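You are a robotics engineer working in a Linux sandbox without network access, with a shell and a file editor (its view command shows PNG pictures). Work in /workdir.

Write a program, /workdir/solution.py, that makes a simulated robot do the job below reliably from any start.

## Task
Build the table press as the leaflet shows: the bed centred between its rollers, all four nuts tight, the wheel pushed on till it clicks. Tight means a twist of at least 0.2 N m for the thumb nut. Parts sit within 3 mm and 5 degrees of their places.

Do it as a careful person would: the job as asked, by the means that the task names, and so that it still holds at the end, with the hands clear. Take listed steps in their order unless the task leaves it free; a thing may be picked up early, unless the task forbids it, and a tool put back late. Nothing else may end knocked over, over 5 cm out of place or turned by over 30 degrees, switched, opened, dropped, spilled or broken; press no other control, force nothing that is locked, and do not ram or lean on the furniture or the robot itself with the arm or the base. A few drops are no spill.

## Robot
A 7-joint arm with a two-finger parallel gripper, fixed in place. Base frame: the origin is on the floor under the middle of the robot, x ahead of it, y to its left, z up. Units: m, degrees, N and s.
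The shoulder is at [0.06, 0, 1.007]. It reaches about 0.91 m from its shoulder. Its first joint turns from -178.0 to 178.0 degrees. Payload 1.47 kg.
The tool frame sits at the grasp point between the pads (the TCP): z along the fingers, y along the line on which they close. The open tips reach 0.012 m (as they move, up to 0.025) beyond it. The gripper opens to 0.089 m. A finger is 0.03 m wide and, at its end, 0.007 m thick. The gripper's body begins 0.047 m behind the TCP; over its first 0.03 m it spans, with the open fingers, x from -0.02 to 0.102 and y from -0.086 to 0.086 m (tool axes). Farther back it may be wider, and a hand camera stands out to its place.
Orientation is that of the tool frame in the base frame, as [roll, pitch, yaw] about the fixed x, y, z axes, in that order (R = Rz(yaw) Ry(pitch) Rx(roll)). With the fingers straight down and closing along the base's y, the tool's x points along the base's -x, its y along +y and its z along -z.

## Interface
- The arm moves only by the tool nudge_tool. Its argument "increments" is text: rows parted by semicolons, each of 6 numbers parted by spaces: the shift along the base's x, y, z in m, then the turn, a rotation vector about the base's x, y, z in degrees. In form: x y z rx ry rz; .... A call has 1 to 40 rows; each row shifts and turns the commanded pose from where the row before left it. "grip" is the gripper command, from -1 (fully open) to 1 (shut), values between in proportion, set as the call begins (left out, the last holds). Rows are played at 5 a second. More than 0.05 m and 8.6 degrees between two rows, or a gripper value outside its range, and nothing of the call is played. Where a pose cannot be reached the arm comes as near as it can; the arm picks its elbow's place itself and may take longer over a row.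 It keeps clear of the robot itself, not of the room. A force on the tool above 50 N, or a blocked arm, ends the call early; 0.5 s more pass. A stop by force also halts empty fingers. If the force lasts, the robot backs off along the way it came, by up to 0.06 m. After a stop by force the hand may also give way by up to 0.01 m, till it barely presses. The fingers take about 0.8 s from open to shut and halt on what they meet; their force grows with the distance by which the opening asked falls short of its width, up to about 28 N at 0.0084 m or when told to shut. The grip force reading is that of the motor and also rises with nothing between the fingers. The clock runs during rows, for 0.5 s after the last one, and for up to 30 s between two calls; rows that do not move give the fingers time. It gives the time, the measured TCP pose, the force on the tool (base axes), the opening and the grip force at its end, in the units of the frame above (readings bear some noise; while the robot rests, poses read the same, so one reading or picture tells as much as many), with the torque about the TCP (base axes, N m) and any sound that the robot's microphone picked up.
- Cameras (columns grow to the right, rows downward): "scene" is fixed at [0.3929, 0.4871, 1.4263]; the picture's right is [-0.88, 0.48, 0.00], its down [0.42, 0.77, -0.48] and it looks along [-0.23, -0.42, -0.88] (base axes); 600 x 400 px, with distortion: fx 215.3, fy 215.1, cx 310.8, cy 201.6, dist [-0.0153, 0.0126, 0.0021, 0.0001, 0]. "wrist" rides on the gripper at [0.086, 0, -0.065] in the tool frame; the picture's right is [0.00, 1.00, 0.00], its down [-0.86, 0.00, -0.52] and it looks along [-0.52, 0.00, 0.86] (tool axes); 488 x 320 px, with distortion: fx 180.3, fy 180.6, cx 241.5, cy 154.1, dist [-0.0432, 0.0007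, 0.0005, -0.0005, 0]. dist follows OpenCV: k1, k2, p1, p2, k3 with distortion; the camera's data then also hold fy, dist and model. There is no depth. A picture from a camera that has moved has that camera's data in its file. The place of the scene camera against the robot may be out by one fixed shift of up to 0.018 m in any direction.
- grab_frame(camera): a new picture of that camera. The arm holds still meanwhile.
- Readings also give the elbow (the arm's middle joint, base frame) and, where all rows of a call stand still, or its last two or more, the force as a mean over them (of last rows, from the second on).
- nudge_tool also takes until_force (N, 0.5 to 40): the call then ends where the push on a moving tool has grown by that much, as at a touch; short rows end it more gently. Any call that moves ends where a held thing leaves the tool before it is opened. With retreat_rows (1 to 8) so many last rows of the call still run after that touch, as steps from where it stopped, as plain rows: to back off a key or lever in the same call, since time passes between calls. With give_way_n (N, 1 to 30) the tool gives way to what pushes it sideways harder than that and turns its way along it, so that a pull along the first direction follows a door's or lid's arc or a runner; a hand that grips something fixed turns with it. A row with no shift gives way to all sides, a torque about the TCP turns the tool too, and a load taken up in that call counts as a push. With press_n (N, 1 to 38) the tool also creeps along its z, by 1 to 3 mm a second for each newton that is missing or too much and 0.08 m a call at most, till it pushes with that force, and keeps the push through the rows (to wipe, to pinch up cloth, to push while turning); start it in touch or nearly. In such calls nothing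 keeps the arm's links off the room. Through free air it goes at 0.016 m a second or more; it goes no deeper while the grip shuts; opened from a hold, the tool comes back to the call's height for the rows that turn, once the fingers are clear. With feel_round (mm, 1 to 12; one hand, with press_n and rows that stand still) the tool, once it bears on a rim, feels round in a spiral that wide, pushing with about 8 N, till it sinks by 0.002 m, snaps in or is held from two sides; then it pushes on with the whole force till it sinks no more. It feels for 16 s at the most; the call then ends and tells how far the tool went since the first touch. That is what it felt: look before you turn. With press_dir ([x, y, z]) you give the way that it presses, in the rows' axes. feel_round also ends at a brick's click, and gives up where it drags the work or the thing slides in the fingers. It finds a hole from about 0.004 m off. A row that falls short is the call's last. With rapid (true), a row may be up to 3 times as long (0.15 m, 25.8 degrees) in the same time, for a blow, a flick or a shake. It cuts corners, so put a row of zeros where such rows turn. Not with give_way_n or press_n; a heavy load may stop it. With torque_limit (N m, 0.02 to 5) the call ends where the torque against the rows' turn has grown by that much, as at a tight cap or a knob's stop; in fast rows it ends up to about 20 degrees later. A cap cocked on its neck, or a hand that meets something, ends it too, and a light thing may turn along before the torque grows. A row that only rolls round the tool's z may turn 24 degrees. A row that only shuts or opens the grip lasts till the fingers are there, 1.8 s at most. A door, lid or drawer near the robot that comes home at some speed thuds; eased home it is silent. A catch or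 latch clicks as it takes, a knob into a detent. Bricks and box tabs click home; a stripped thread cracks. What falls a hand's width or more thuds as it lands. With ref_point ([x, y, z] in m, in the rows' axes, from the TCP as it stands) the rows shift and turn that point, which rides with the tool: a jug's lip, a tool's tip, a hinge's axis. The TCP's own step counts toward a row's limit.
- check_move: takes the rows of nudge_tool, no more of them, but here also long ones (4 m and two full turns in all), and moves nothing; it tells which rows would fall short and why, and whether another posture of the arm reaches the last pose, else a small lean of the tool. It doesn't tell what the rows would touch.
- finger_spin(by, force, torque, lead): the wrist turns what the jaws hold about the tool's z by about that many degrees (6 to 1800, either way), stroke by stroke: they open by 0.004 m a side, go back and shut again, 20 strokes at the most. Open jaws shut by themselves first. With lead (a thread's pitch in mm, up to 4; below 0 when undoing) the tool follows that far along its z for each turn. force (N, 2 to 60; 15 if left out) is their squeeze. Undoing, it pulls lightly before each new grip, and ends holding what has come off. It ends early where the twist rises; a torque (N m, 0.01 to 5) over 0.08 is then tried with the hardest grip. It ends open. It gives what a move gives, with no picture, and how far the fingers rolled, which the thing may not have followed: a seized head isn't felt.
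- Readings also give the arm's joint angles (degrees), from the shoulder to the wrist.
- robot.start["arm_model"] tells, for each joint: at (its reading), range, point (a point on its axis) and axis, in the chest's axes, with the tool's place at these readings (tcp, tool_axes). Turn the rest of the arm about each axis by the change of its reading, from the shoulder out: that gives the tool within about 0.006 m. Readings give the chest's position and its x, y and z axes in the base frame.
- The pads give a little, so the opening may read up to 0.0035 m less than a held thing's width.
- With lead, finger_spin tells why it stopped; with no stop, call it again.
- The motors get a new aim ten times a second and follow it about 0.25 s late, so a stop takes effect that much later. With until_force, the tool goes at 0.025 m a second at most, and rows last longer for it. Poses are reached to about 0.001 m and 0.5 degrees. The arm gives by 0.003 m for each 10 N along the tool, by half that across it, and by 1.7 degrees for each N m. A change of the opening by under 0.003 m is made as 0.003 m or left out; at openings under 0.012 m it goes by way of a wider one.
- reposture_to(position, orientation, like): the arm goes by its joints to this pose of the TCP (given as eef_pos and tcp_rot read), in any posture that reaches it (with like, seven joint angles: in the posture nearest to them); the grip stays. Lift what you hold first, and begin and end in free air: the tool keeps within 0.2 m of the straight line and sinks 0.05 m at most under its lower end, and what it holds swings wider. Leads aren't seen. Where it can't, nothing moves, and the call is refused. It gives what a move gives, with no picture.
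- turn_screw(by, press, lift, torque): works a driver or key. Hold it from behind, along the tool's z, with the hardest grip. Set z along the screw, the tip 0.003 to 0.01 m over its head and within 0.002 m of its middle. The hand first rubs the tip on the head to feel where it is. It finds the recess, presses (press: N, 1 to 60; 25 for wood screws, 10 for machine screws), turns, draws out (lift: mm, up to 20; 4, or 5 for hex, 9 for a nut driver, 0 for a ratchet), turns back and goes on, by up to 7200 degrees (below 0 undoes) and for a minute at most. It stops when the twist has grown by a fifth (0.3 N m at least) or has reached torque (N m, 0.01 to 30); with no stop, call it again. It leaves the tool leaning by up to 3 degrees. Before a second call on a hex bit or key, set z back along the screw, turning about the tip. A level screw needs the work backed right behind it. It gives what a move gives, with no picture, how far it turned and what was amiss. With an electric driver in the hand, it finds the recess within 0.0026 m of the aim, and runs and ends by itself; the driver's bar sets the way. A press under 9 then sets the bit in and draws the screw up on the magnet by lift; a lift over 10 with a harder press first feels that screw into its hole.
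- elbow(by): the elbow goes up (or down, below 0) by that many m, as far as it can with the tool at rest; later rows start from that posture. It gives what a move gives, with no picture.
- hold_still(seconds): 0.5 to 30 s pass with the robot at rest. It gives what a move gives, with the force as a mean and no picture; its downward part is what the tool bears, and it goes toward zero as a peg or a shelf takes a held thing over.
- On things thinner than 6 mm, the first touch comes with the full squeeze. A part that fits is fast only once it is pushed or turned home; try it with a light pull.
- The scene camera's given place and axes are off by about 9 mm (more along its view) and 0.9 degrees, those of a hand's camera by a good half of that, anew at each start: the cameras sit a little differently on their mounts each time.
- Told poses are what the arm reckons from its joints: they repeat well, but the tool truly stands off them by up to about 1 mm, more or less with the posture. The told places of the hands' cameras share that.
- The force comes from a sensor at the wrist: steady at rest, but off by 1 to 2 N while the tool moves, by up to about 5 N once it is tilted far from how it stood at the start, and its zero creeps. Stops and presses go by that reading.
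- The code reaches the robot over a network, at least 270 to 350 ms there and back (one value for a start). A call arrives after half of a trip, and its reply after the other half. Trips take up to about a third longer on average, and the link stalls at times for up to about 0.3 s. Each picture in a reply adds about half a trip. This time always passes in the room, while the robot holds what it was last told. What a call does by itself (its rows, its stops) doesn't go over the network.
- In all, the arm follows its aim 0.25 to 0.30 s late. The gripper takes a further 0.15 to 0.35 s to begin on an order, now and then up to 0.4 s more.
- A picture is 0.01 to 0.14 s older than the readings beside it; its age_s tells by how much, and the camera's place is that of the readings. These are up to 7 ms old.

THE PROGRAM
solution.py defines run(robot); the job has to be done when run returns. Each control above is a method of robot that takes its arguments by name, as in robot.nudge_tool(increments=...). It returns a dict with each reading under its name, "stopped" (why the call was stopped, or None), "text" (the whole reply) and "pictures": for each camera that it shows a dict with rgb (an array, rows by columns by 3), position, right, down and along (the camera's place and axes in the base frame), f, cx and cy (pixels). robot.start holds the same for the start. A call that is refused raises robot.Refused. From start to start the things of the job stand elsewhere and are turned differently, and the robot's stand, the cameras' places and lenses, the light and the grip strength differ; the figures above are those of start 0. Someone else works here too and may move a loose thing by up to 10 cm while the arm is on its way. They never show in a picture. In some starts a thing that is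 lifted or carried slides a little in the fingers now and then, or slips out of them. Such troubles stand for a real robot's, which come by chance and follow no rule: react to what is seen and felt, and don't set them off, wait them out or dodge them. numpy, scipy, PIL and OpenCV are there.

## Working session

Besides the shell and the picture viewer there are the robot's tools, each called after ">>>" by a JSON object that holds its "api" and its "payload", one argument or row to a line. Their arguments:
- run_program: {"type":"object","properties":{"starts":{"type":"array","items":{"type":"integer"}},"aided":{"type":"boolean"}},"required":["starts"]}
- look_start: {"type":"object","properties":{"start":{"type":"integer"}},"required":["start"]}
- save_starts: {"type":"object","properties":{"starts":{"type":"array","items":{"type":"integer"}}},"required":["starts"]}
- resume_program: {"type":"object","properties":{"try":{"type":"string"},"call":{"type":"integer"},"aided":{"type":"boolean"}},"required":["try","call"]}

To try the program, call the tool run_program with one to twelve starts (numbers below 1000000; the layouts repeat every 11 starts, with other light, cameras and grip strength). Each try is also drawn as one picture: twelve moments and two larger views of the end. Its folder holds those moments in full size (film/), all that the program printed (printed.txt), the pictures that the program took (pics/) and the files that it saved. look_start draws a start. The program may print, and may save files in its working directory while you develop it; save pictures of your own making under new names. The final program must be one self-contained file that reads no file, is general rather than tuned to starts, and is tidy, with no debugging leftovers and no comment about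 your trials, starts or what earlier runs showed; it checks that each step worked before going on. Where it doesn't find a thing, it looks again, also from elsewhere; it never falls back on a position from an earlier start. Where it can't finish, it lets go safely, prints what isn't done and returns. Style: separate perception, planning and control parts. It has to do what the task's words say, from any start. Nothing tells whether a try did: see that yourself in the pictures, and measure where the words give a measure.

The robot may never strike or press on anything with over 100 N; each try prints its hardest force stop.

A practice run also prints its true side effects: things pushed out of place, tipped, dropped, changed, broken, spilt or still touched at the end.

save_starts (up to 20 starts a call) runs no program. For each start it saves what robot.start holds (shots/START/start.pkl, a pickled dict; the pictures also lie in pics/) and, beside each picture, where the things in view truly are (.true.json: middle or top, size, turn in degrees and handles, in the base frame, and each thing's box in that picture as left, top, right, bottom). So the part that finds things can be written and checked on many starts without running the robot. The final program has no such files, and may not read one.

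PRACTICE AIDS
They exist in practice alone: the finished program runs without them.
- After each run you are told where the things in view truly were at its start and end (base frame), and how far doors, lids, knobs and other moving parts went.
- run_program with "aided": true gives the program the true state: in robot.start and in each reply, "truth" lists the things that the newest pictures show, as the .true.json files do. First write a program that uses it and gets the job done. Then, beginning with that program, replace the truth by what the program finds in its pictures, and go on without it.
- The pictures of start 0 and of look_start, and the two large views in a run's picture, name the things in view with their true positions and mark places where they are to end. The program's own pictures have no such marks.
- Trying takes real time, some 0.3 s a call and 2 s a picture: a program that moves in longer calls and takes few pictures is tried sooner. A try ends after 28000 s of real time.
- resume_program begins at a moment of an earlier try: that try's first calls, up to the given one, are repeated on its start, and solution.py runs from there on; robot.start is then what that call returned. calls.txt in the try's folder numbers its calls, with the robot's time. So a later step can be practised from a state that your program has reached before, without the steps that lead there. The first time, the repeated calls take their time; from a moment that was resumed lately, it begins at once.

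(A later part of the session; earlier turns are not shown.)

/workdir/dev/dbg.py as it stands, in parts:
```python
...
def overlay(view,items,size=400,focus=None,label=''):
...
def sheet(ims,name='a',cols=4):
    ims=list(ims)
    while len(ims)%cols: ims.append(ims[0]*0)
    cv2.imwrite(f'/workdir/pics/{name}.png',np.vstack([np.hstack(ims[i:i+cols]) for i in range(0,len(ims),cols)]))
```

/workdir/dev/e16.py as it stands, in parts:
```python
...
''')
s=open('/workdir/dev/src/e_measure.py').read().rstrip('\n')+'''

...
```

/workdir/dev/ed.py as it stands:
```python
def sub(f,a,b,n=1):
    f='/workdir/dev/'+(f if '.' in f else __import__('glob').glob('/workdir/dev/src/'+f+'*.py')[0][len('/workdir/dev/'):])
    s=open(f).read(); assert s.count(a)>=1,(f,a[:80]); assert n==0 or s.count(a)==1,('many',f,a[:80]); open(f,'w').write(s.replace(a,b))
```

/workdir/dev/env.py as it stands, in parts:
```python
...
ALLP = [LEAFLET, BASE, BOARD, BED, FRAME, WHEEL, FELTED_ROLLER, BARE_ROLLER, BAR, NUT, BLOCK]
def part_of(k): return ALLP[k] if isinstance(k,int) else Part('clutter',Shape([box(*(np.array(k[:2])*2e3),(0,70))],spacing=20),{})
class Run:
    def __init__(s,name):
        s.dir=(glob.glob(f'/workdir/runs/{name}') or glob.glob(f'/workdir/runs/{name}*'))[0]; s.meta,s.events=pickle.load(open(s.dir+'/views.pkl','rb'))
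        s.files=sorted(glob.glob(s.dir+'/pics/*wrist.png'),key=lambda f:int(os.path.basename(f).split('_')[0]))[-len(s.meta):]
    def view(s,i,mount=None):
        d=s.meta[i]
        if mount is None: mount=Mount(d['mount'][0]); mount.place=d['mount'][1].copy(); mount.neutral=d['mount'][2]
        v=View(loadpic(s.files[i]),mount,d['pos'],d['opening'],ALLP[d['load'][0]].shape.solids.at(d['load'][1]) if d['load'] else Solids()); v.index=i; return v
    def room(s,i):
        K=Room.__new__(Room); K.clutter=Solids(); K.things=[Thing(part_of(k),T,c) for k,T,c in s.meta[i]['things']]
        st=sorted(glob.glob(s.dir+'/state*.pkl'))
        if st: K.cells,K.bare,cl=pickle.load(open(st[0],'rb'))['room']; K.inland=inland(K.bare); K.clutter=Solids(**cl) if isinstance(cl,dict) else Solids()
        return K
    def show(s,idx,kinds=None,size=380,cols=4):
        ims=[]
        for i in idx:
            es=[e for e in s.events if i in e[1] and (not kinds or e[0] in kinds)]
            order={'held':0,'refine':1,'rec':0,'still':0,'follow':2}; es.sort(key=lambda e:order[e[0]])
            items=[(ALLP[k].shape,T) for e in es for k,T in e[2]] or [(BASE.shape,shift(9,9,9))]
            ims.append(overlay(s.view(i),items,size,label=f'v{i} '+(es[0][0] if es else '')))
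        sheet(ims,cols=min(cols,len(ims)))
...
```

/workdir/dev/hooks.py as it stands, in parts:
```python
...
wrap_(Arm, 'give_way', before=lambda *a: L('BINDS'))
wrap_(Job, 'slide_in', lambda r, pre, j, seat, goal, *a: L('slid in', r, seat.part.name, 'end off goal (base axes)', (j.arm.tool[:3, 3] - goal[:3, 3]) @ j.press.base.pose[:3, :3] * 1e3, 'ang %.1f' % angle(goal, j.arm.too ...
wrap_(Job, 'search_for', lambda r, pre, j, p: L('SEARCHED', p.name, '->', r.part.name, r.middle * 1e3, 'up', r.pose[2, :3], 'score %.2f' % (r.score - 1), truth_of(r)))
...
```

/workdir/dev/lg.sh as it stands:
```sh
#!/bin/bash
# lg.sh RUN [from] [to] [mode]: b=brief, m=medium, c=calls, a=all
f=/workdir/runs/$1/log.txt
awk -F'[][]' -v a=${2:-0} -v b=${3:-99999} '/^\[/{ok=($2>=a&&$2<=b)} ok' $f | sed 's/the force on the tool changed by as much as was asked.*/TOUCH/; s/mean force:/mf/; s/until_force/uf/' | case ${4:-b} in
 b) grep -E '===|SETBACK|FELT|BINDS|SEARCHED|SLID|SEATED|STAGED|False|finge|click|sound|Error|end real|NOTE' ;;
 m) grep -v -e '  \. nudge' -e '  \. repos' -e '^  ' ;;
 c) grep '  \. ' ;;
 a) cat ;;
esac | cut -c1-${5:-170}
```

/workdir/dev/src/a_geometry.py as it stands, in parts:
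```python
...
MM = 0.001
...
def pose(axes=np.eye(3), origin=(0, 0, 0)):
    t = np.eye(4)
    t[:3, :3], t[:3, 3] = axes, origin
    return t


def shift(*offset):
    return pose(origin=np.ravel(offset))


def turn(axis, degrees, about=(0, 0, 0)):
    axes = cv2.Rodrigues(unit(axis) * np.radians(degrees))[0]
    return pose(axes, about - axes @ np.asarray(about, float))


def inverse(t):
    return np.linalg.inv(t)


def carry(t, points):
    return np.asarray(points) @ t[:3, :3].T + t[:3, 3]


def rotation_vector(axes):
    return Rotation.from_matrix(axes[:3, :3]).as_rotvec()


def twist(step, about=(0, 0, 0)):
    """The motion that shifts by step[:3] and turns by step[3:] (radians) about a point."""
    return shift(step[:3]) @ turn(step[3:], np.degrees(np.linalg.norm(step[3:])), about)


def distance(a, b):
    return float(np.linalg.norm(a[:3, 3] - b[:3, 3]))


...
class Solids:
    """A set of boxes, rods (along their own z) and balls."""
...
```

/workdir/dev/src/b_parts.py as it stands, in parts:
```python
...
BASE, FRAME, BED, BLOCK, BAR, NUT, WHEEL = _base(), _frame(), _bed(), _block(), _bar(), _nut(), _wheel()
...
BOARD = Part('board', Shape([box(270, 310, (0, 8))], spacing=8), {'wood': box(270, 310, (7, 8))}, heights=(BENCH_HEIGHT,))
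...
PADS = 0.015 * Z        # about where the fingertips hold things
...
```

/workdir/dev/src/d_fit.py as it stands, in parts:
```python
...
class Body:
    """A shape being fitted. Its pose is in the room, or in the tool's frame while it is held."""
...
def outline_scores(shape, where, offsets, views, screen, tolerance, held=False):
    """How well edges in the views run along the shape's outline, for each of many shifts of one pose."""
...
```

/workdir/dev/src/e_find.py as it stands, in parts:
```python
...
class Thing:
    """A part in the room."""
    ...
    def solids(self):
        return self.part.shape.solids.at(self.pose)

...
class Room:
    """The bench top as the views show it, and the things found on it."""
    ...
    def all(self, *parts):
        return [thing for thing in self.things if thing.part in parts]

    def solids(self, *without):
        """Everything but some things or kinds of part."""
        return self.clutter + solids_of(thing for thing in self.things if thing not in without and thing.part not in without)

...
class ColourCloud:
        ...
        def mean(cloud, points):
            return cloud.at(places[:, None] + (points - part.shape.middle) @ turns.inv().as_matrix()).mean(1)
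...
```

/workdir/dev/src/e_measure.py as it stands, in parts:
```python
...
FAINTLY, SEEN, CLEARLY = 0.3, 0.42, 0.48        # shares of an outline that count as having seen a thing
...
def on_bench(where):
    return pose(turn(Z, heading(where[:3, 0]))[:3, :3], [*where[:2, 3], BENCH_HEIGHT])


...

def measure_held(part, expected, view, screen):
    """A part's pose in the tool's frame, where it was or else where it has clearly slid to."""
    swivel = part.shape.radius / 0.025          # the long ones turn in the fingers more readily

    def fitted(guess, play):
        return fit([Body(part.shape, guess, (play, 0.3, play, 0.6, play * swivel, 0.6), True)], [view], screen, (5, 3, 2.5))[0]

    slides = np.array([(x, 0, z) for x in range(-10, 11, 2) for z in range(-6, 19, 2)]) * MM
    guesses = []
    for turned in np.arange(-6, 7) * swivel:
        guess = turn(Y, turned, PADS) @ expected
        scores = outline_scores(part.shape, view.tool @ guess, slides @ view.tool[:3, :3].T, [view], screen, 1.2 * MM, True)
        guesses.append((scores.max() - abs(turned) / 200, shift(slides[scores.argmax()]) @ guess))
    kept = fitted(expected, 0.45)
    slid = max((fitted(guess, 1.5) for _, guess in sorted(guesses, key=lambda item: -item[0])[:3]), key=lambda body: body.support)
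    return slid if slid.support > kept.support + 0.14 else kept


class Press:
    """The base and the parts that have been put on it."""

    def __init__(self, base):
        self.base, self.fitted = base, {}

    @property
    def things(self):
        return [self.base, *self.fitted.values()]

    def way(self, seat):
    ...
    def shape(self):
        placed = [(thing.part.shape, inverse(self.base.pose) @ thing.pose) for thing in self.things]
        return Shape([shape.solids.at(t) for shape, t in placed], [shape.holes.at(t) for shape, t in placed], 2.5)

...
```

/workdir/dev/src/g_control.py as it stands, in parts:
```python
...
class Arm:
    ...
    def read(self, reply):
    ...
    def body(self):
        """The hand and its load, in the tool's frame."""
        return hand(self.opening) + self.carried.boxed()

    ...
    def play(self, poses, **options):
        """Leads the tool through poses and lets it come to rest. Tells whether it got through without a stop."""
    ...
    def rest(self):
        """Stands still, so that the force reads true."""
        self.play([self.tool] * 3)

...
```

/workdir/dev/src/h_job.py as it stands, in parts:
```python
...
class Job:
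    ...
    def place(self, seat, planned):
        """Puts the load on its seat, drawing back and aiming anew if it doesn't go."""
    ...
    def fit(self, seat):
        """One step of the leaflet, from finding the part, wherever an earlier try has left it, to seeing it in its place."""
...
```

```bash
cd /workdir/dev; ls ../runs/025_start11 | tr '\n' ' '; tail -3 ../runs/025_start11/calls.txt | cut -c1-200; cat > truth.py <<'E'
import re,sys,numpy as np
# lines: "start: base x y yaw; name x y z yaw; ..." in mm
W={'fr':[(60.65,0,801),(-60.65,0,801)],'fe':[(10.1,0,816)],'ba':[(0,0,778)],'bed':[(0,0,806)],'bl':[(66,0,834),(-66,0,834)],'bar':[(66,0,859),(-66,0,859)],'n':[(66*a,42*b,863) for a in(1,-1) for b in (1,-1)],'w':[(96.5,0,816)]}
for line in sys.stdin:
    if ':' not in line: continue
    s,r=line.split(':'); it=[p.split() for p in r.split(';')]; bx,by,yaw=map(float,it[0]); a=np.radians(yaw); R=np.array([[np.cos(a),np.sin(a)],[-np.sin(a),np.cos(a)]]); out=[]
    for p in it[1:]:
        q=np.r_[R@(np.array(p[1:3],float)-[bx,by]),float(p[3])]; d=min((q-w for w in W[p[0]]),key=np.linalg.norm)
        out.append('%s(%.1f,%.1f,%.0f)'%(p[0],*d))
    print(s,' '.join(out))
E
python3 truth.py <<'E'
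11: 414 412 -10; fe 424 410 816; bed 415 411 806; bl 349 423 834; bar 479 400 859; bl 479 401 834; bar 349 423 859; w 510 395 816
12: 382 274 -133; fe 376 267 816; bed 381 273 806; bl 427 323 834; bar 337 224 859; bl 337 225 834; bar 426 322 859; w 316 203 816
13: 517 425 131; fe 511 432 816; bed 516 424 806; bl 561 375 834; bar 474 474 859; bl 474 474 834; bar 560 374 859; w 453 498 816
14: 463 306 73; ba 463 307 778; fe 466 316 816; bed 464 307 806; bl 444 243 834; bar 483 369 859; bl 483 369 834; bar 444 243 859; w 491 399 816
15: 470 348 -122; fe 466 340 816; bed 473 348 806; bl 507 404 834; bar 434 292 859; bl 436 292 834; bar 505 404 859; w 419 266 816
16: 454 394 -142; fe 447 389 816; bed 454 394 806; bl 402 353 834; bar 401 354 859; bl 506 435 834; bar 506 435 859; w 378 335 816
17: 375 380 8; fe 384 382 816; bed 377 379 806; bl 310 370 834; bar 442 389 859; bl 441 390 834; bar 311 370 859; w 471 394 816
18: 347 327 15; fe 355 329 816; bed 346 327 806; bl 282 309 834; bar 284 310 859; bl 409 344 834; bar 410 344 859; w 439 352 816
E
for s in 11 12 13 14 15 16 17 18; do echo "$s: $(grep -E 'NOTE bed|SEATED bed' ../runs/025_start$s/log.txt | sed -E 's/ +/ /g; s/NOTE //' | tr '\n' ';') nuts $(grep -c 'finge.*torque.*stopped.*torque' ../runs/025_start$s/log.txt) snap $(grep -c 'heard.*snap' ../runs/025_start$s/log.txt) felt $(grep -c FELT ../runs/025_start$s/log.txt)"; done
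```

```text
calls.txt film film.png log.txt pics printed.txt solution.py state0.pkl state1.pkl state10.pkl state11.pkl state12.pkl state13.pkl state2.pkl state3.pkl state4.pkl state5.pkl state6.pkl state7.pkl state8.pkl state9.pkl views.pkl 566 2406.7 s nudge_tool
567 2407.2 s grab_frame
568 2414.2 s nudge_tool
11 fe(0.1,-0.2,0) bed(1.2,-0.8,0) bl(0.1,-0.5,0) bar(0.1,-0.5,0) bl(-0.1,0.5,0) bar(0.1,-0.5,0) w(1.0,-0.1,0)
12 fe(-0.9,0.4,0) bed(1.4,-0.0,0) bl(-0.5,-0.5,0) bar(1.3,1.2,0) bl(0.5,0.5,0) bar(0.9,-0.6,0) w(0.4,0.2,0)
13 fe(-0.9,-0.1,0) bed(-0.1,1.4,0) bl(-0.6,-0.4,0) bar(-0.8,0.3,0) bl(-0.8,0.3,0) bar(-0.7,1.0,0) w(0.6,0.4,0)
14 ba(1.0,0.3,0) fe(0.3,0.1,0) bed(1.2,-0.7,0) bl(0.2,-0.2,0) bar(0.1,-0.7,0) bl(0.1,-0.7,0) bar(0.2,-0.2,0) w(0.6,0.4,0)
15 fe(-1.2,0.8,0) bed(-1.6,2.5,0) bl(-1.1,1.7,0) bar(0.6,-0.9,0) bl(-0.5,0.8,0) bar(-0.0,0.0,0) w(0.1,0.2,0)
16 fe(-1.5,-0.4,0) bed(0.0,0.0,0) bl(0.2,0.3,0) bar(0.4,-1.1,0) bl(-0.2,-0.3,0) bar(-0.2,-0.3,0) w(-0.3,-0.3,0)
17 fe(-0.9,0.7,0) bed(1.8,-1.3,0) bl(0.2,-0.9,0) bar(1.6,-0.4,0) bl(0.7,0.7,0) bar(1.2,-1.0,0) w(0.5,0.5,0)
18 fe(-1.9,-0.1,0) bed(-1.0,0.3,0) bl(-1.4,-0.6,0) bar(0.7,-0.1,0) bl(-1.7,0.4,0) bar(-0.7,0.1,0) w(-1.2,0.3,0)
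11: [195] bed [0.8 0. 0.3];[195] SEATED bed [0.8 0. 0.3] ang 0.5;[567] bed [ 1. 0.2 -0.3]; nuts 4 snap 1 felt 2
12: [189] bed [0.2 0.1 0.5];[189] SEATED bed [0.2 0.1 0.5] ang 0.5;[869] bed [ 0.2 0.7 -0.2]; nuts 4 snap 1 felt 5
13: [197] bed [ 0.2 0.8 -0.4];[197] SEATED bed [ 0.2 0.8 -0.4] ang 0.3;[773] bed [ 0.4 0.6 -0.3]; nuts 4 snap 1 felt 0
14: [192] bed [ 0.7 -0.8 0.4];[192] SEATED bed [ 0.7 -0.8 0.4] ang 0.8;[653] bed [ 0.7 -1.5 -0.4]; nuts 4 snap 1 felt 4
15: [235] bed [-0.9 0.4 -1.3];[235] SEATED bed [-0.9 0.4 -1.3] ang 0.9;[791] bed [-1.4 0.5 -1. ]; nuts 4 snap 1 felt 7
16: [209] bed [-0.8 -0.5 0.2];[209] SEATED bed [-0.8 -0.5 0.2] ang 0.6;[659] bed [-1. -0.7 0.1]; nuts 4 snap 1 felt 4
17: [247] bed [ 0.3 -0.2 -0.1];[247] SEATED bed [ 0.3 -0.2 -0.1] ang 0.7;[787] bed [ 0.6 0.1 -0.6]; nuts 4 snap 1 felt 4
18: [239] bed [-1.2 -1.5 1. ];[256] SEATED bed [-0.3 0.4 0.4] ang 0.4;[671] bed [-0.2 0.7 0.3]; nuts 4 snap 1 felt 1
```

```bash
cd /workdir/dev; cat > t40.py <<'E'
from env import *
np.set_printoptions(precision=1)
TR={11:(1.2,-.8),12:(1.4,0),13:(-.1,1.4),14:(1.2,-.7),15:(-1.6,2.5),16:(0,0),17:(1.8,-1.3),18:(-1,.3)}
def setup(R,ix,items):
    i=ix[0]; th=[Thing(part_of(k),T,c) for k,T,c in R.meta[i]['things']]; ps=[Thing(ALLP[k],T) for k,T in items]
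    K=Room.__new__(Room); K.clutter=Solids(); K.things=[t for t in th if not any(t.part is p.part and distance(t.pose,p.pose)<0.01 for p in ps)]
    return K,ps
def bedoff(V,K,ps):
    bed=next(p for p in ps if p.part is BED); rest=[p for p in ps if p is not bed]
    P=Press(rest[0]); P.fitted=dict(enumerate(rest[1:]))
    a=Body(P.shape(),on_bench(P.base.pose),(4,4,.7,.2,.2,2)); b=Body(BED.shape,bed.pose,(3,3,.7,.3,.3,2))
    fit([a,b],V,K.solids(BOARD)); return (inverse(a.pose)@b.pose)[:3,3]*1e3-[0,0,54]
if __name__=='__main__':
  for s in TR:
    R=Run(f'025_start{s}'); out=[]
    for kind,ix,items in R.events:
        if kind=='follow' and len(ix)==2 and any(ALLP[k] is BED for k,T in items):
            K,ps=setup(R,ix,items); out.append(bedoff([R.view(i) for i in ix],K,ps))
    out=np.array(out); print(s,'true',TR[s],'mean',out[1:].mean(0),'sd',out[1:].std(0),'first',out[0],'last',out[-1]); print('    y',out[:,1])
E
time python3 t40.py
```

```text
11 true (1.2, -0.8) mean [ 1.1 -0.3  0. ] sd [0.3 0.2 0.3] first [ 1.  -0.4  0.3] last [ 1.  -0.2 -0.3]
    y [-0.4 -0.5 -0.1 -0.3 -0.4 -0.3 -0.5  0.1 -0.5 -0.1  0.2 -0.2]
12 true (1.4, 0) mean [0.2 0.2 0.3] sd [0.3 0.5 0.3] first [ 0.4 -0.   0.4] last [ 0.2  0.9 -0. ]
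    y [-0.  -0.2 -0.7 -0.2  0.3  0.1 -0.2  0.6  0.1  0.6  0.6  0.9 -0.   0.9]
13 true (-0.1, 1.4) mean [ 0.2  0.7 -0.5] sd [0.2 0.3 0.2] first [-0.   0.7 -0.2] last [ 0.4  0.5 -0.3]
    y [0.7 0.9 0.5 0.7 0.9 0.7 0.6 0.8 0.2 1.2 0.6 0.6 1.1 0.6 0.5]
14 true (1.2, -0.7) mean [ 0.8 -1.   0. ] sd [0.3 0.4 0.2] first [ 0.7 -1.2  0.5] last [ 0.8 -1.5 -0.2]
    y [-1.2 -1.  -0.8 -0.4 -1.5 -0.9 -1.5 -1.1 -1.3 -0.7 -1.3 -0.5 -1.2 -1.5]
15 true (-1.6, 2.5) mean [-1.3  0.5 -1.4] sd [0.5 0.3 0.2] first [-1.5  0.8 -0.9] last [-1.6  0.8 -1.1]
    y [0.8 0.6 0.5 0.4 0.1 0.4 0.1 0.2 0.9 0.3 0.4 0.8 0.7 0.8]
16 true (0, 0) mean [-1.  -0.4  0.1] sd [0.1 0.3 0.2] first [-1.  -0.5  0.3] last [-1.1 -0.7  0.1]
    y [-0.5 -0.8 -1.  -0.3 -0.4 -0.4 -0.3 -0.1 -0.  -0.  -0.1 -0.5 -0.7]
17 true (1.8, -1.3) mean [ 0.5 -0.4 -0.3] sd [0.3 0.3 0.4] first [ 0.4 -0.4 -0.3] last [ 0.8 -0.4 -0.5]
    y [-0.4 -0.2 -0.5 -0.4 -0.8 -0.6 -1.1  0.1 -0.1 -0.1 -0.6 -0.9 -0.2 -0.3 -0.4]
18 true (-1, 0.3) mean [-0.3  0.7  0.2] sd [0.2 0.2 0.2] first [-1.1 -1.5  1.2] last [-0.2  0.8  0.3]
    y [-1.5  0.5  0.5  0.6  0.8  0.7  0.8  0.5  1.2  0.6  1.   0.9  0.8]
real	0m16.439s
user	0m15.593s
sys	0m0.613s
```

```bash
cd /workdir/dev; n=$(grep -n '=== seat 13' ../runs/025_start12/log.txt | cut -d: -f1); tail -n +$n ../runs/025_start12/log.txt | grep -v '  \. ' | sed -E 's/ +/ /g; s/end off goal \(base axes\)//' | cut -c1-140 | head -48
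```

```text
[548] === seat 13 star wheel real 3082s cpu 151s
[555] recognise star wheel True v134,135,136 score 0.51 at [699.57 137.65 764.26] up [-0. -0. 1.] moved [-0.99 0.61 -1.6 ] 
[555] plan star wheel final cost 5.4 w28 tip [10. 0. 16.] lean 45/60 1.0s
[560] still_there v137 [ 0.2 -0.03 -0.38 -0.01 0.07 -0.29]
[566] held v138 sup 0.73 n 146 d [-0.19 -0.17 -0.08] [-0.15 0.04 -0.07]
[566] carry 83
[570] held v139 sup 0.49 n 172 SLID d [ 1.11 -0.16 -3.76] [ 0.26 -12.36 -0.26]
[570] follow v139 True [ 0.63 1.15 -0.26 -0.09 0.14 -1.19] z 739.5
[570] refine side frame v139 sup 0.74 off [0.21 0.69 1.27] -> [0.11 0.63 1.09] ang 0.2
[572] held v140 sup 0.47 n 172 d [-0.01 -0.06 -0.14] [ 0.56 0.08 -0.27]
[572] follow v140 True [ 0.55 0.52 0.35 0.05 -0.03 0.21] z 739.9
[572] refine side frame v140 sup 0.76 off [0.11 0.63 1.09] -> [0.02 0.45 0.99] ang 0.3
[643] FELT False after 34 taps; shift in tool [-1.01 -1.97 -0.41]
[643] slid in False star wheel  [17.8 2.23 -0.46] ang 0.3
[644] carry 18
[646] held v141 sup 0.39 n 133 d [ 0.12 -0.02 0.34] [ 0.66 0.89 -0.49]
[646] follow v141 True [-0.36 -0.23 0.08 -0. 0.02 0.16] z 740.0
[646] refine side frame v141 sup 0.77 off [0.02 0.45 0.99] -> [-0.07 0.28 0.95] ang 0.3
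[648] held v142 sup 0.38 n 132 d [ 0.08 -0.08 0.22] [ 0.61 0.49 -0.23]
[648] follow v142 True [ 0.24 0.28 -0.14 0.04 -0.03 -0.15] z 739.8
[648] refine side frame v142 sup 0.80 off [-0.07 0.28 0.95] -> [-0.15 0.16 0.92] ang 0.4
[719] FELT False after 34 taps; shift in tool [-0.82 -2.6 -0.94]
[719] slid in False star wheel  [17.66 2.52 -0.06] ang 0.6
[720] SETBACK the star wheel does not go on to its seat
[722] held v143 sup 0.37 n 132 d [0.29 0.03 0.36] [-0.06 0.56 0.01]
[722] carry 118
[736] follow v144,145 True [-1.38 -1.85 -0.1 0.01 0.03 1.04] z 739.7
[747] recognise star wheel True v146,147,148,149 score 0.56 at [ 694.95 -132.41 756.53] up [-0. -0. 1.] moved [ 2.36 4.22 -9.5 ] 
[747] plan star wheel final cost 4.7 w28 tip [-12. 0. 17.] lean 60/41 0.9s
[751] still_there v150 [ 0.13 -0.16 -0.18 0.1 0.09 0. ]
[757] held v151 sup 0.24 n 138 d [-0.12 0.24 -0.13] [ 0.24 -0.36 -0.05]
[757] carry 123
[762] SETBACK the star wheel slipped out of the fingers
[780] sightings v152,153,154,155,156 [297.3 182.62 740. ] 0.16 0.45 [250 237 758] | 0.44 [250 237 759] | 0.42 [251 237 758] | 0.38 [250 237 
[791] recognise star wheel True v157,158,159,160 score 0.50 at [250.44 236.78 757.37] up [-0. -0. -1.] moved [ 0.09 0.05 -0.68] 
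[791] SEARCHED star wheel -> star wheel [250.44 236.78 757.37] up [-0. -0. -1.] score 0.50 
[795] follow v161,162 True [ 0.21 -0.1 0.13 0. -0.02 0.01] z 739.8
[803] recognise star wheel True v163,164,165 score 0.51 at [250.42 236.65 757.23] up [-0. -0. -1.] moved [-0.02 -0.14 -0.15] 
[803] plan star wheel STAGED cost 5.9 w28 tip [11. 0. 3.] lean 45/60 1.9s
[806] still_there v166 [ 0.18 -0.08 -0.2 0.1 -0.05 -0.23]
[812] held v167 sup 0.70 n 217 d [ 0.44 -0.05 -0.2 ] [-0.6 0.93 0.12]
[812] NOTE carried high
[831] recognise star wheel True v168,169,170,171 score 0.56 at [694.57 -89.99 756.48] up [-0. -0. 1.] moved [ 2.61 46.16 -26.93] 
[831] plan star wheel final cost 4.7 w28 tip [12. 0. 17.] lean 60/41 0.6s
[837] still_there v172 [ 0.13 0.21 -0.01 -0.11 -0.04 -0.03]
[843] held v173 sup 0.68 n 143 d [-0.33 -0.17 0.39] [ 0.08 0.1 -0.15]
[843] carry 78
[846] held v174 sup 0.49 n 148 d [-0.08 -0.1 -0.1 ] [-0.09 -0.71 -0.03]
```

```bash
cd /workdir/dev; ./lg.sh 025_start15 0 110 m 330 | sed -E 's/ +/ /g' | head -24; echo; ./lg.sh 025_start17 0 9999 b 140 | sed -E 's/ +/ /g' | grep -v finge\ | grep -v ===| cut -c1-90 | head -40
```

```text
[0] === survey
[19] calibrate sup 0.46 v0,1,2,3,4,5,6,7,8 [ -2.62 5.89 -13.53 1.37 -0.22 -0.91] [471.95 356.66 739.82] -121.33440701335104
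[19] stock True leaflet 0.50 [623 553] | base 0.47 [472 356] | board 0.63 [625 152] | board 0.50 [235 549] | bed 0.65 [244 541] | frame 0.45 [ 67 703] | frame 0.44 [ 23 590] | wheel 0.53 [742 183] | roller 0.27 [586 126] | roller 0.54 [532 83] | bar 0.46 [391 498] | bar 0.39 [263 416] | nut 0.71 [708 98] | nut 0.70 [669 260] |
[23] follow v9,10 False [0. 0. 0. 0. 0. 0.] z 739.8
[29] NOTE find_again True v11,12,13 [10.47 4.45 0.32 0.07 -0.72 -3.73]
[33] follow v14,15 False [0. 0. 0. 0. 0. 0.] z 740.0
[39] NOTE find_again True v16,17,18 [-0.46 1.76 -0. -0. -0. 3.95]
[43] follow v19,20 False [0. 0. 0. 0. 0. 0.] z 740.0
[49] NOTE find_again True v21,22,23 [ 0.03 4.69 0. 0. -0. -0.45]
[49] SETBACK the press is not to be found
[69] calibrate sup 0.55 v24,25,26,27,28,29,30,31,32 [ 1.82 6.31 -16.48 0.31 0.03 -0.32] [470.46 346.84 739.79] -122.12179456723688
[69] stock True leaflet 0.63 [625 542] | base 0.58 [470 347] | board 0.77 [620 143] | board 0.58 [239 539] | bed 0.69 [248 531] | frame 0.50 [ 29 583] | frame 0.49 [ 74 696] | wheel 0.56 [735 172] | roller 0.33 [581 118] | roller 0.58 [525 76] | bar 0.57 [392 486] | bar 0.53 [265 407] | nut 0.76 [651 138] | nut 0.76 [663 249] |
[73] follow v33,34 True [-0.21 -0.09 0.54 0.01 -0.05 -0.07] z 740.3
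[89] calibrate sup 0.59 v35,36,37,38,39,40 [ 1.96 5.92 -16.79 0.35 -0.21 0.22] [470.2 346.97 739.85] -122.7106231092909
[89] === seat 0 side frame real 483s cpu 130s
[99] recognise side frame True v41,42,43 score 0.54 at [ 29.35 583.49 784.91] up [0. 0. 1.] moved [-0.02 0.05 0.56] 
[99] plan side frame final cost 0.4 w16 tip [ 0. 0. 58.] lean 0/0 2.8s
[102] still_there v44 [ 0.11 0.08 -0.01 0.04 0.09 0.24]
[108] held v45 sup 0.75 n 186 d [-0.19 0.29 -0.12] [ 0.19 -0.33 0.85]
[108] carry 84

[74] FELT True after 4 taps; shift in tool [-2.04 -1.06 2.5 ]
[76] BINDS
[79] BINDS
[82] BINDS
[85] BINDS
[88] BINDS
[91] BINDS
[105] SETBACK the side frame is off its seat
[127] SEATED side frame [-0.2 0.3 0.4] ang 0.7
[153] BINDS
[156] BINDS
[159] BINDS
[162] BINDS
[174] SEATED side frame [0.2 1.2 0.6] ang 0.5
[208] SEATED bare roller [0. 1. 0.7] ang 0.7
[247] NOTE bed [ 0.3 -0.2 -0.1]
[247] SEATED bed [ 0.3 -0.2 -0.1] ang 0.7
[280] SEATED felted roller [0.2 0.8 2. ] ang 0.8
[309] BINDS
[320] SEATED bearing block [-0.4 -0.1 1.7] ang 1.6
[359] SEATED bearing block [-0.2 0.9 1.6] ang 1.5
[384] BINDS
[397] SEATED bridge bar [-0.1 0.2 0.5] ang 0.9
[422] BINDS
[433] SEATED bridge bar [-0.2 -0.2 0.3] ang 2.1
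[465] FELT True after 4 taps; shift in tool [-0.25 -1.31 2.68]
[475] SEATED thumb nut [-0.8 0.2 1.3] ang 2.6
[496] held v117 sup 0.80 n 74 SLID d [-2.36 0.17 1.94] [ 0. 0.26 -0.03]
[496] SETBACK the thumb nut has slid in the fingers
[531] held v125 sup 0.81 n 72 SLID d [-3.25 0.13 2.14] [-0. 0.01 -0.03]
[534] SETBACK the thumb nut has slid in the fingers
[575] held v135 sup 0.79 n 74 SLID d [-2.22 0.2 1.97] [-0.06 0.4 -0.03]
[575] SETBACK the thumb nut has slid in the fingers
[627] FELT True after 2 taps; shift in tool [-0.09 -0.01 2.2 ]
[637] SEATED thumb nut [-0.5 0.4 0.3] ang 1.2
[673] SEATED thumb nut [-0.3 -0.1 1. ] ang 0.1
[694] held v165 sup 0.83 n 71 SLID d [-1.92 0.09 1.85] [-0.04 1.43 -0.01]
[707] FELT True after 4 taps; shift in tool [-0.66 -0.62 3.01]
[718] SEATED thumb nut [-0.4 0.2 1.2] ang 1.3
[725] plan star wheel STAGED cost 0.6 w28 tip [ 0. 0. 13.] lean 0/0 4.3s
```

```bash
cd /workdir/dev; python3 - <<'E'
from env import *
R=Run('025_start12'); R.show([138,139,141,143,150,151,173,174],kinds=['held','still'],size=370)
E
```

```text
(no output)
```

View /workdir/pics/a.png

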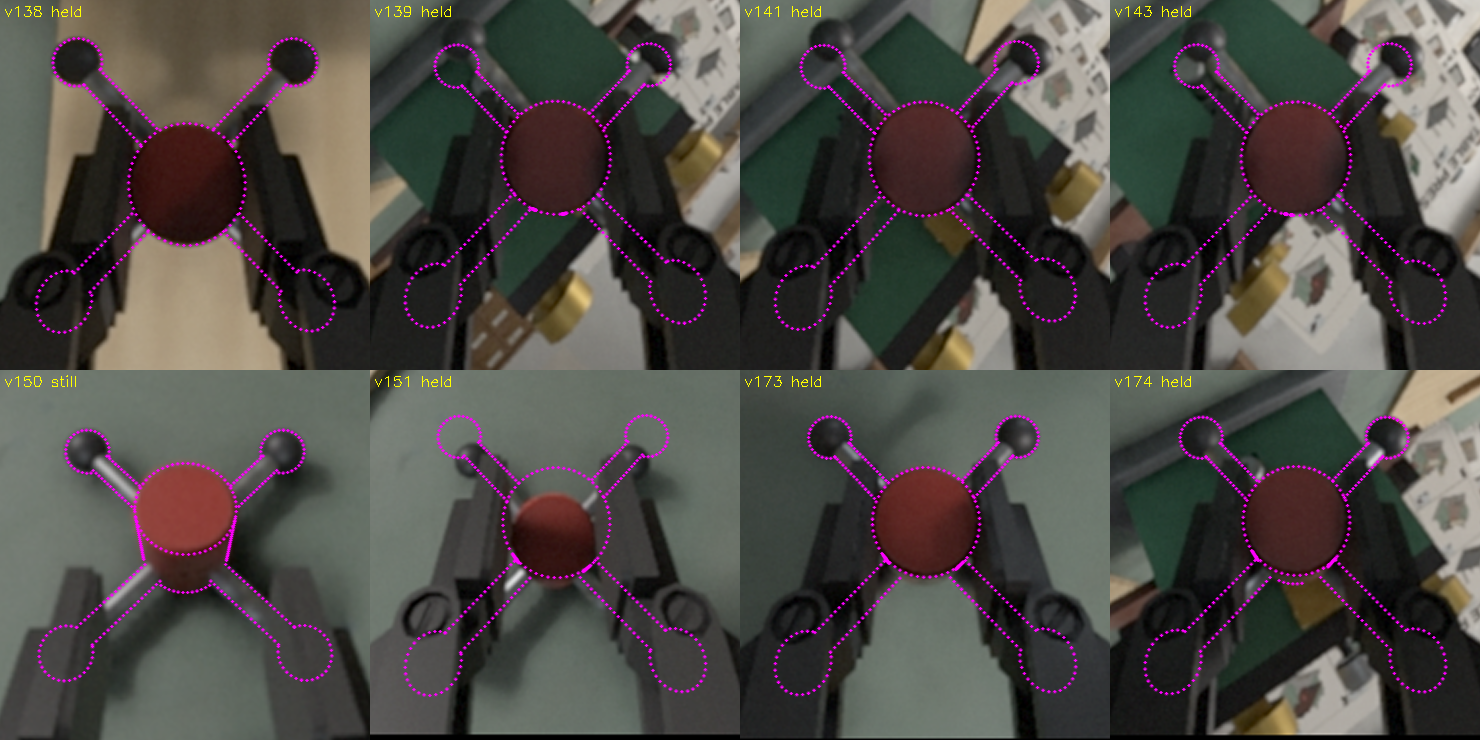

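```bash
cd /workdir/dev; cat > t41.py <<'E'
from env import *
import re
np.set_printoptions(precision=2)
S=collections.defaultdict(list)
for d in sorted(glob.glob('/workdir/runs/02[2-9]*')):
    if not os.path.exists(d+'/views.pkl'): continue
    R=Run(os.path.basename(d))
    for m in re.finditer(r'held v(\d+) sup ([\d.]+) n (\d+) (SLID)?',open(d+'/log.txt').read()):
        i=int(m[1]); S[ALLP[R.meta[i]['load'][0]].name].append((float(m[2]),int(m[3]),os.path.basename(d).replace('start',''),i,bool(m[4])))
for n,v in S.items():
    v.sort(); print(n,len(v),np.percentile([x[0] for x in v],[5,25,50]),' '.join('%.2f/%d:%s:%d%s'%(*x[:4],'S'*x[4]) for x in v[:7]))
pickle.dump(dict(S),open('held.pkl','wb'))
E
python3 t41.py
```

```text
side frame 218 [0.62 0.7  0.75] 0.11/183:024_28:40 0.17/184:024_9:47 0.19/202:023_1:53 0.29/191:024_25:22 0.53/179:024_2:47S 0.56/97:024_22:53S 0.58/183:024_2:57
bare roller 79 [0.49 0.54 0.58] 0.44/148:024_2:80 0.45/153:023_1:76 0.46/154:022_28:39 0.48/155:025_11:41 0.49/154:023_3:80 0.49/154:023_3:81 0.49/154:023_3:82
bed 86 [0.65 0.71 0.74] 0.14/167:024_28:95 0.56/157:025_15:72 0.63/139:025_17:54 0.64/138:024_28:103 0.64/140:025_17:55 0.67/146:024_2:105 0.67/160:024_23:106
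felted roller 73 [0.54 0.62 0.66] 0.51/173:024_28:112 0.52/171:024_28:128 0.53/173:024_28:129 0.54/165:024_2:130 0.54/172:022_28:57 0.54/174:025_11:57 0.56/172:024_28:130
bearing block 228 [0.42 0.49 0.56] 0.32/96:024_2:181 0.34/102:024_8:179 0.35/100:024_2:172 0.37/99:024_2:173 0.37/111:023_24:109 0.38/109:023_7:89 0.39/101:024_2:204
bridge bar 195 [0.57 0.66 0.71] 0.00/0:024_28:215 0.05/151:024_2:238 0.46/171:024_2:212 0.54/160:023_24:119 0.55/140:023_1:430 0.56/153:025_17:90 0.56/156:025_17:89
thumb nut 414 [0.61 0.68 0.73] 0.49/64:024_2:302 0.51/72:023_3:383 0.51/96:024_8:396 0.51/112:024_22:303 0.52/71:024_23:405 0.52/89:023_3:323 0.52/101:023_1:498S
star wheel 103 [0.47 0.65 0.69] 0.24/138:025_12:151 0.37/132:025_12:143 0.38/132:025_12:142 0.39/133:025_12:141 0.45/112:025_17:181 0.47/172:025_12:140 0.49/148:025_12:174
```

```bash
cd /workdir/dev; python3 - <<'E'
from env import *
ims=[]
for n,i in [('024_start28',40),('024_start9',47),('023_start1',53),('024_start25',22),('024_start28',95),('024_start28',215),('024_start2',238),('024_start2',181)]:
    R=Run(n); e=[e for e in R.events if e[0]=='held' and e[1]==[i]][0]; k,T=e[2][0]
    v=R.view(i); ims.append(overlay(v,[(ALLP[k].shape,T)],370,label=f'{n} {i}'))
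sheet(ims)
E
for a in "28 40" "9 47" "25 22" "28 95" "28 215" "2 238"; do set -- $a; grep -A7 "held v$2 " ../runs/024_start$1/log.txt | grep -v '  \. ' | sed -E 's/ +/ /g' | cut -c1-70 | head -4 | tr '\n' ';'; echo; done
```

```text
[140] held v40 sup 0.11 n 183 d [0.01 0.01 0. ] [-0.39 0.09 -0.35];[140] carry 82;[142] SETBACK the hand met something on its way;
[156] held v47 sup 0.17 n 184 d [-0.16 0.02 0.34] [ 0.04 -0.75 0.11];[156] carry 104;
[67] held v22 sup 0.29 n 191 d [ 0.55 -0.3 0.04] [ 0.09 0.86 -0.7 ];[67] carry 85;
[354] held v95 sup 0.14 n 167 d [-0.26 -0.06 0.91] [-0.54 0.72 -0.26];[354] carry 94;[357] SETBACK the hand met something on its way;
[801] held v215 sup 0.00 n 0 d [ 0. 0. -0.] [0. 0. 0.];[801] carry 20;[803] held v216 sup 0.69 n 203 d [-0.45 0.05 0.13] [-0.33 -1.69 0.02];[803] follow v216 True [ 0.39 0.17 0.46 -0.11 0.03 0.02] z 739.9;
[866] held v238 sup 0.05 n 151 d [0.06 0.03 0.06] [ 0.01 -0.05 -0.3 ];[866] carry 40;
```

View /workdir/pics/a.png

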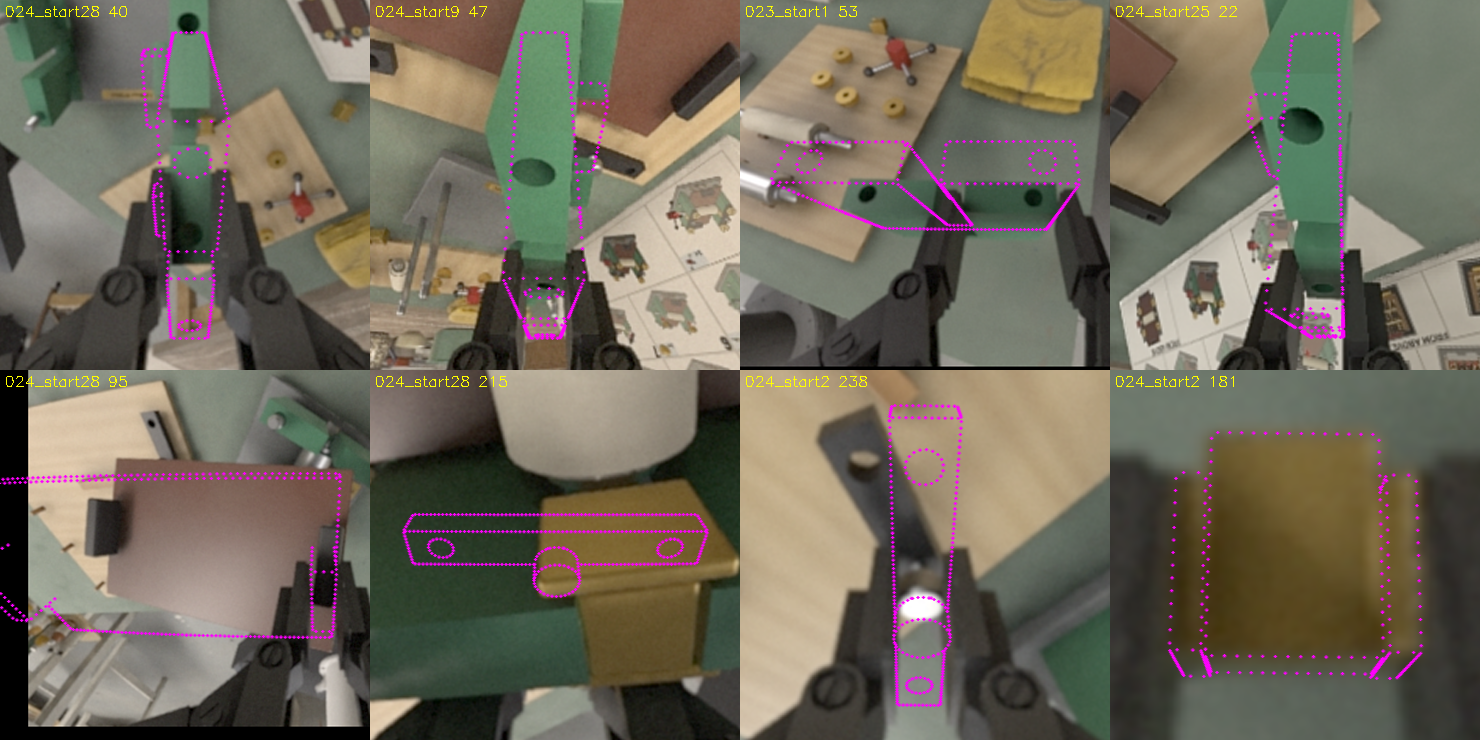

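```bash
cd /workdir/dev; python3 - <<'E'
from ed import sub
s=open('src/e_measure.py').read(); a=s.index('def measure_held'); b=s.index('class Press')
s=s[:a]+'''def measure_held(part, expected, view, screen):
    """A part's pose in the tool's frame, where it was or else where it has clearly slid or swung to."""
    swivel = part.shape.radius / 0.025                      # the long ones turn in the fingers more readily
    rolls = range(-24, 25, 6) if part is WHEEL else [0]     # and a round hub rolls between the pads
    slides = np.array([(x, 0, z) for x in range(-10, 11, 2) for z in range(-6, 19, 2)]) * MM

    def fitted(guess, play):
        return fit([Body(part.shape, guess, (play, 0.3, play, 0.6, play * swivel, 0.6), True)], [view], screen, (5, 3, 2.5))[0]

    def searched(turns, sags):
        guesses = []
        for turned, sag, rolled in itertools.product(turns, sags, rolls):
            guess = shift(sag * view.tool[2, :3] * [-1, 0, -1]) @ turn(Y, turned, PADS) @ expected @ turn(Z, rolled)
            scores = outline_scores(part.shape, view.tool @ guess, slides @ view.tool[:3, :3].T, [view], screen, 1.2 * MM, True)
            guesses.append((scores.max() - np.sqrt(abs(turned) + abs(rolled)) / 70, shift(slides[scores.argmax()]) @ guess))
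        return max((fitted(guess, 1.5) for _, guess in sorted(guesses, key=lambda item: -item[0])[:5]), key=lambda body: body.support)

    best = fitted(expected, 0.45)
    for turns, sags in ((np.arange(-7, 8) * swivel, [0]), (range(-75, 76, 5), (0, 0.013, 0.026))):
        slid = searched(turns, sags)
        if slid.support > best.support + 0.14:
            best = slid
        if best.support > FAINTLY or best.count < 30:
            break
    return best


'''+s[b:]
open('src/e_measure.py','w').write(s)
E
cat > t42.py <<'E'
from env import *
np.set_printoptions(precision=1)
def one(n,i,j=None):
    R=Run(n); v=R.view(i); k,E=R.meta[j or i]['load']; part=ALLP[k]; K=R.room(i); th=min(K.all(part),key=lambda t:distance(t.pose,v.tool@E))
    t=time.time(); b=measure_held(part,E,v,K.solids(th,BOARD))
    return b,v,part,'%s %d sup %.2f %s d %s r %s %.1fs'%(n,i,b.support,'SLID' if b.play[0]>1 else '',(carry(b.pose,part.shape.middle)-carry(E,part.shape.middle))*1e3,np.degrees(rotation_vector(b.pose[:3,:3]@E[:3,:3].T)),time.time()-t)
if __name__=='__main__':
  ims=[]
  for a in [('025_start12',139),('025_start12',141,139),('025_start12',151),('024_start28',40),('024_start9',47),('023_start1',53),('024_start25',22),('024_start28',95)]:
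    b,v,part,s=one(*a); print(s); ims.append(overlay(v,[(part.shape,v.tool@b.pose)],370,label=s[:18]))
  sheet(ims)
E
python3 t42.py
```

```text
025_start12 139 sup 0.61 SLID d [ 2.5 -0.  -0.6] r [-3.5 -0.1  3.5] 0.5s
025_start12 141 sup 0.67 SLID d [ 2.1 -0.1 -0.2] r [-3.5 -0.3  3.5] 0.5s
025_start12 151 sup 0.43 SLID d [-10.8  -0.2  11.7] r [ -0.3 -20.5   0.6] 0.5s
024_start28 40 sup 0.25 SLID d [ 9.4 -1.2 19. ] r [ 2.1 -5.8  0.6] 0.3s
024_start9 47 sup 0.17  d [-0.1  0.1  0.4] r [ 0.1 -0.7  0.2] 0.3s
023_start1 53 sup 0.75 SLID d [-36.4   0.   21. ] r [-0.9 -0.5  0.7] 0.4s
024_start25 22 sup 0.27  d [ 0.7 -0.2  0.2] r [-0.   0.8 -0.7] 0.3s
024_start28 95 sup 0.14  d [-0.4 -0.1  0.8] r [-0.5  0.3 -0.3] 0.3s
```

View /workdir/pics/a.png

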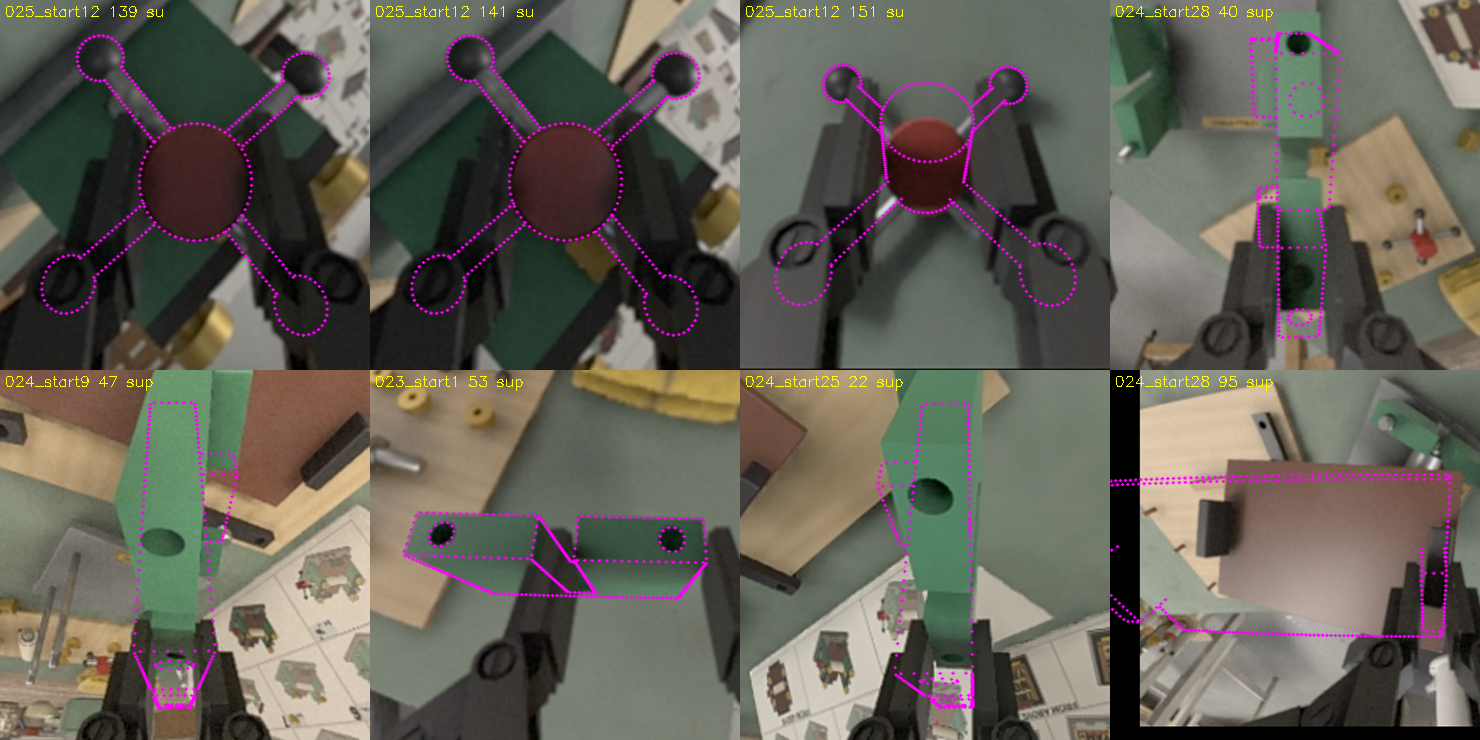

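```bash
cd /workdir/dev; for r in ../runs/02[2-5]*; do grep calibrate $r/log.txt | tail -1 | sed -E 's/.*v[0-9,]+ \[([^]]*)\].*/\1/'; done | python3 -c "
import sys,numpy as np
a=np.array([l.split() for l in sys.stdin],float); np.set_printoptions(precision=2,suppress=True); print(len(a),a.mean(0),a.std(0),np.abs(a).max(0))"
cat > t43.py <<'E'
from env import *
import re
np.set_printoptions(precision=1)
rng=np.random.default_rng(1)
def cal(base,views,screen,passes):
    for reaches in passes:
        body=Body(BASE.shape,on_bench(base),(10,10,0.5,0.3,0.3,5)); fit([body],views,screen,reaches,calibrate=True); base=body.pose
    return body
res=collections.defaultdict(list)
for s in range(11,19):
    R=Run(f'025_start{s}'); L=open(R.dir+'/log.txt').read(); ix=[int(x) for x in re.findall(r'calibrate sup [\d.]+ v([\d,]+)',L)[-1].split(',')]
    j=ix[-1]+1; m=R.view(j).mount; good=m.place.copy(); K=R.room(j); B=K.all(BASE)[0]; V=[R.view(i,m) for i in ix]; scr=K.solids(B,BOARD)
    for k in range(4):
        P=good@twist(np.r_[rng.normal(size=3)*[3,3,5]*MM,np.radians(rng.normal(size=3)*0.7)]); B0=shift(*rng.normal(size=2)*8*MM,0)@B.pose@turn(Z,rng.normal()*2)
        for name,passes in (('old',[(6,4,3,2.5)]),('wide',[(12,8,6,4,3,2.5)]),('wider',[(18,13,9,6,4,3,2.5)])):
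            m.place=P.copy(); b=cal(B0,V,scr,passes); res[name].append((b.support,distance(m.place,good)*1e3,distance(b.pose,B.pose)*1e3))
for n,v in res.items():
    v=np.array(v); ok=v[:,1]<1; print(n,ok.mean(),'ok sup min %.2f'%v[ok,0].min(),'bad',[tuple(x.round(2).tolist()) for x in v[~ok][:8]])
E
time python3 t43.py
```

```text
30 [-0.05  0.08  0.16  0.06  0.22 -0.03] [3.4  2.92 7.36 0.33 0.21 0.32] [ 7.9   6.27 16.79  0.68  0.67  0.74]
old 0.34375 ok sup min 0.27 bad [(0.42, 4.87, 3.65), (0.51, 3.13, 0.21), (0.09, 6.12, 25.79), (0.16, 3.11, 13.78), (0.26, 2.54, 5.24), (0.33, 10.9, 1.05), (0.48, 6.29, 0.57), (0.34, 9.97, 0.88)]
wide 0.90625 ok sup min 0.53 bad [(0.15, 11.2, 16.73), (0.28, 4.59, 8.75), (0.22, 13.67, 10.23)]
wider 0.96875 ok sup min 0.53 bad [(0.29, 7.19, 4.84)]
real	0m24.121s
user	0m23.883s
sys	0m0.110s
```

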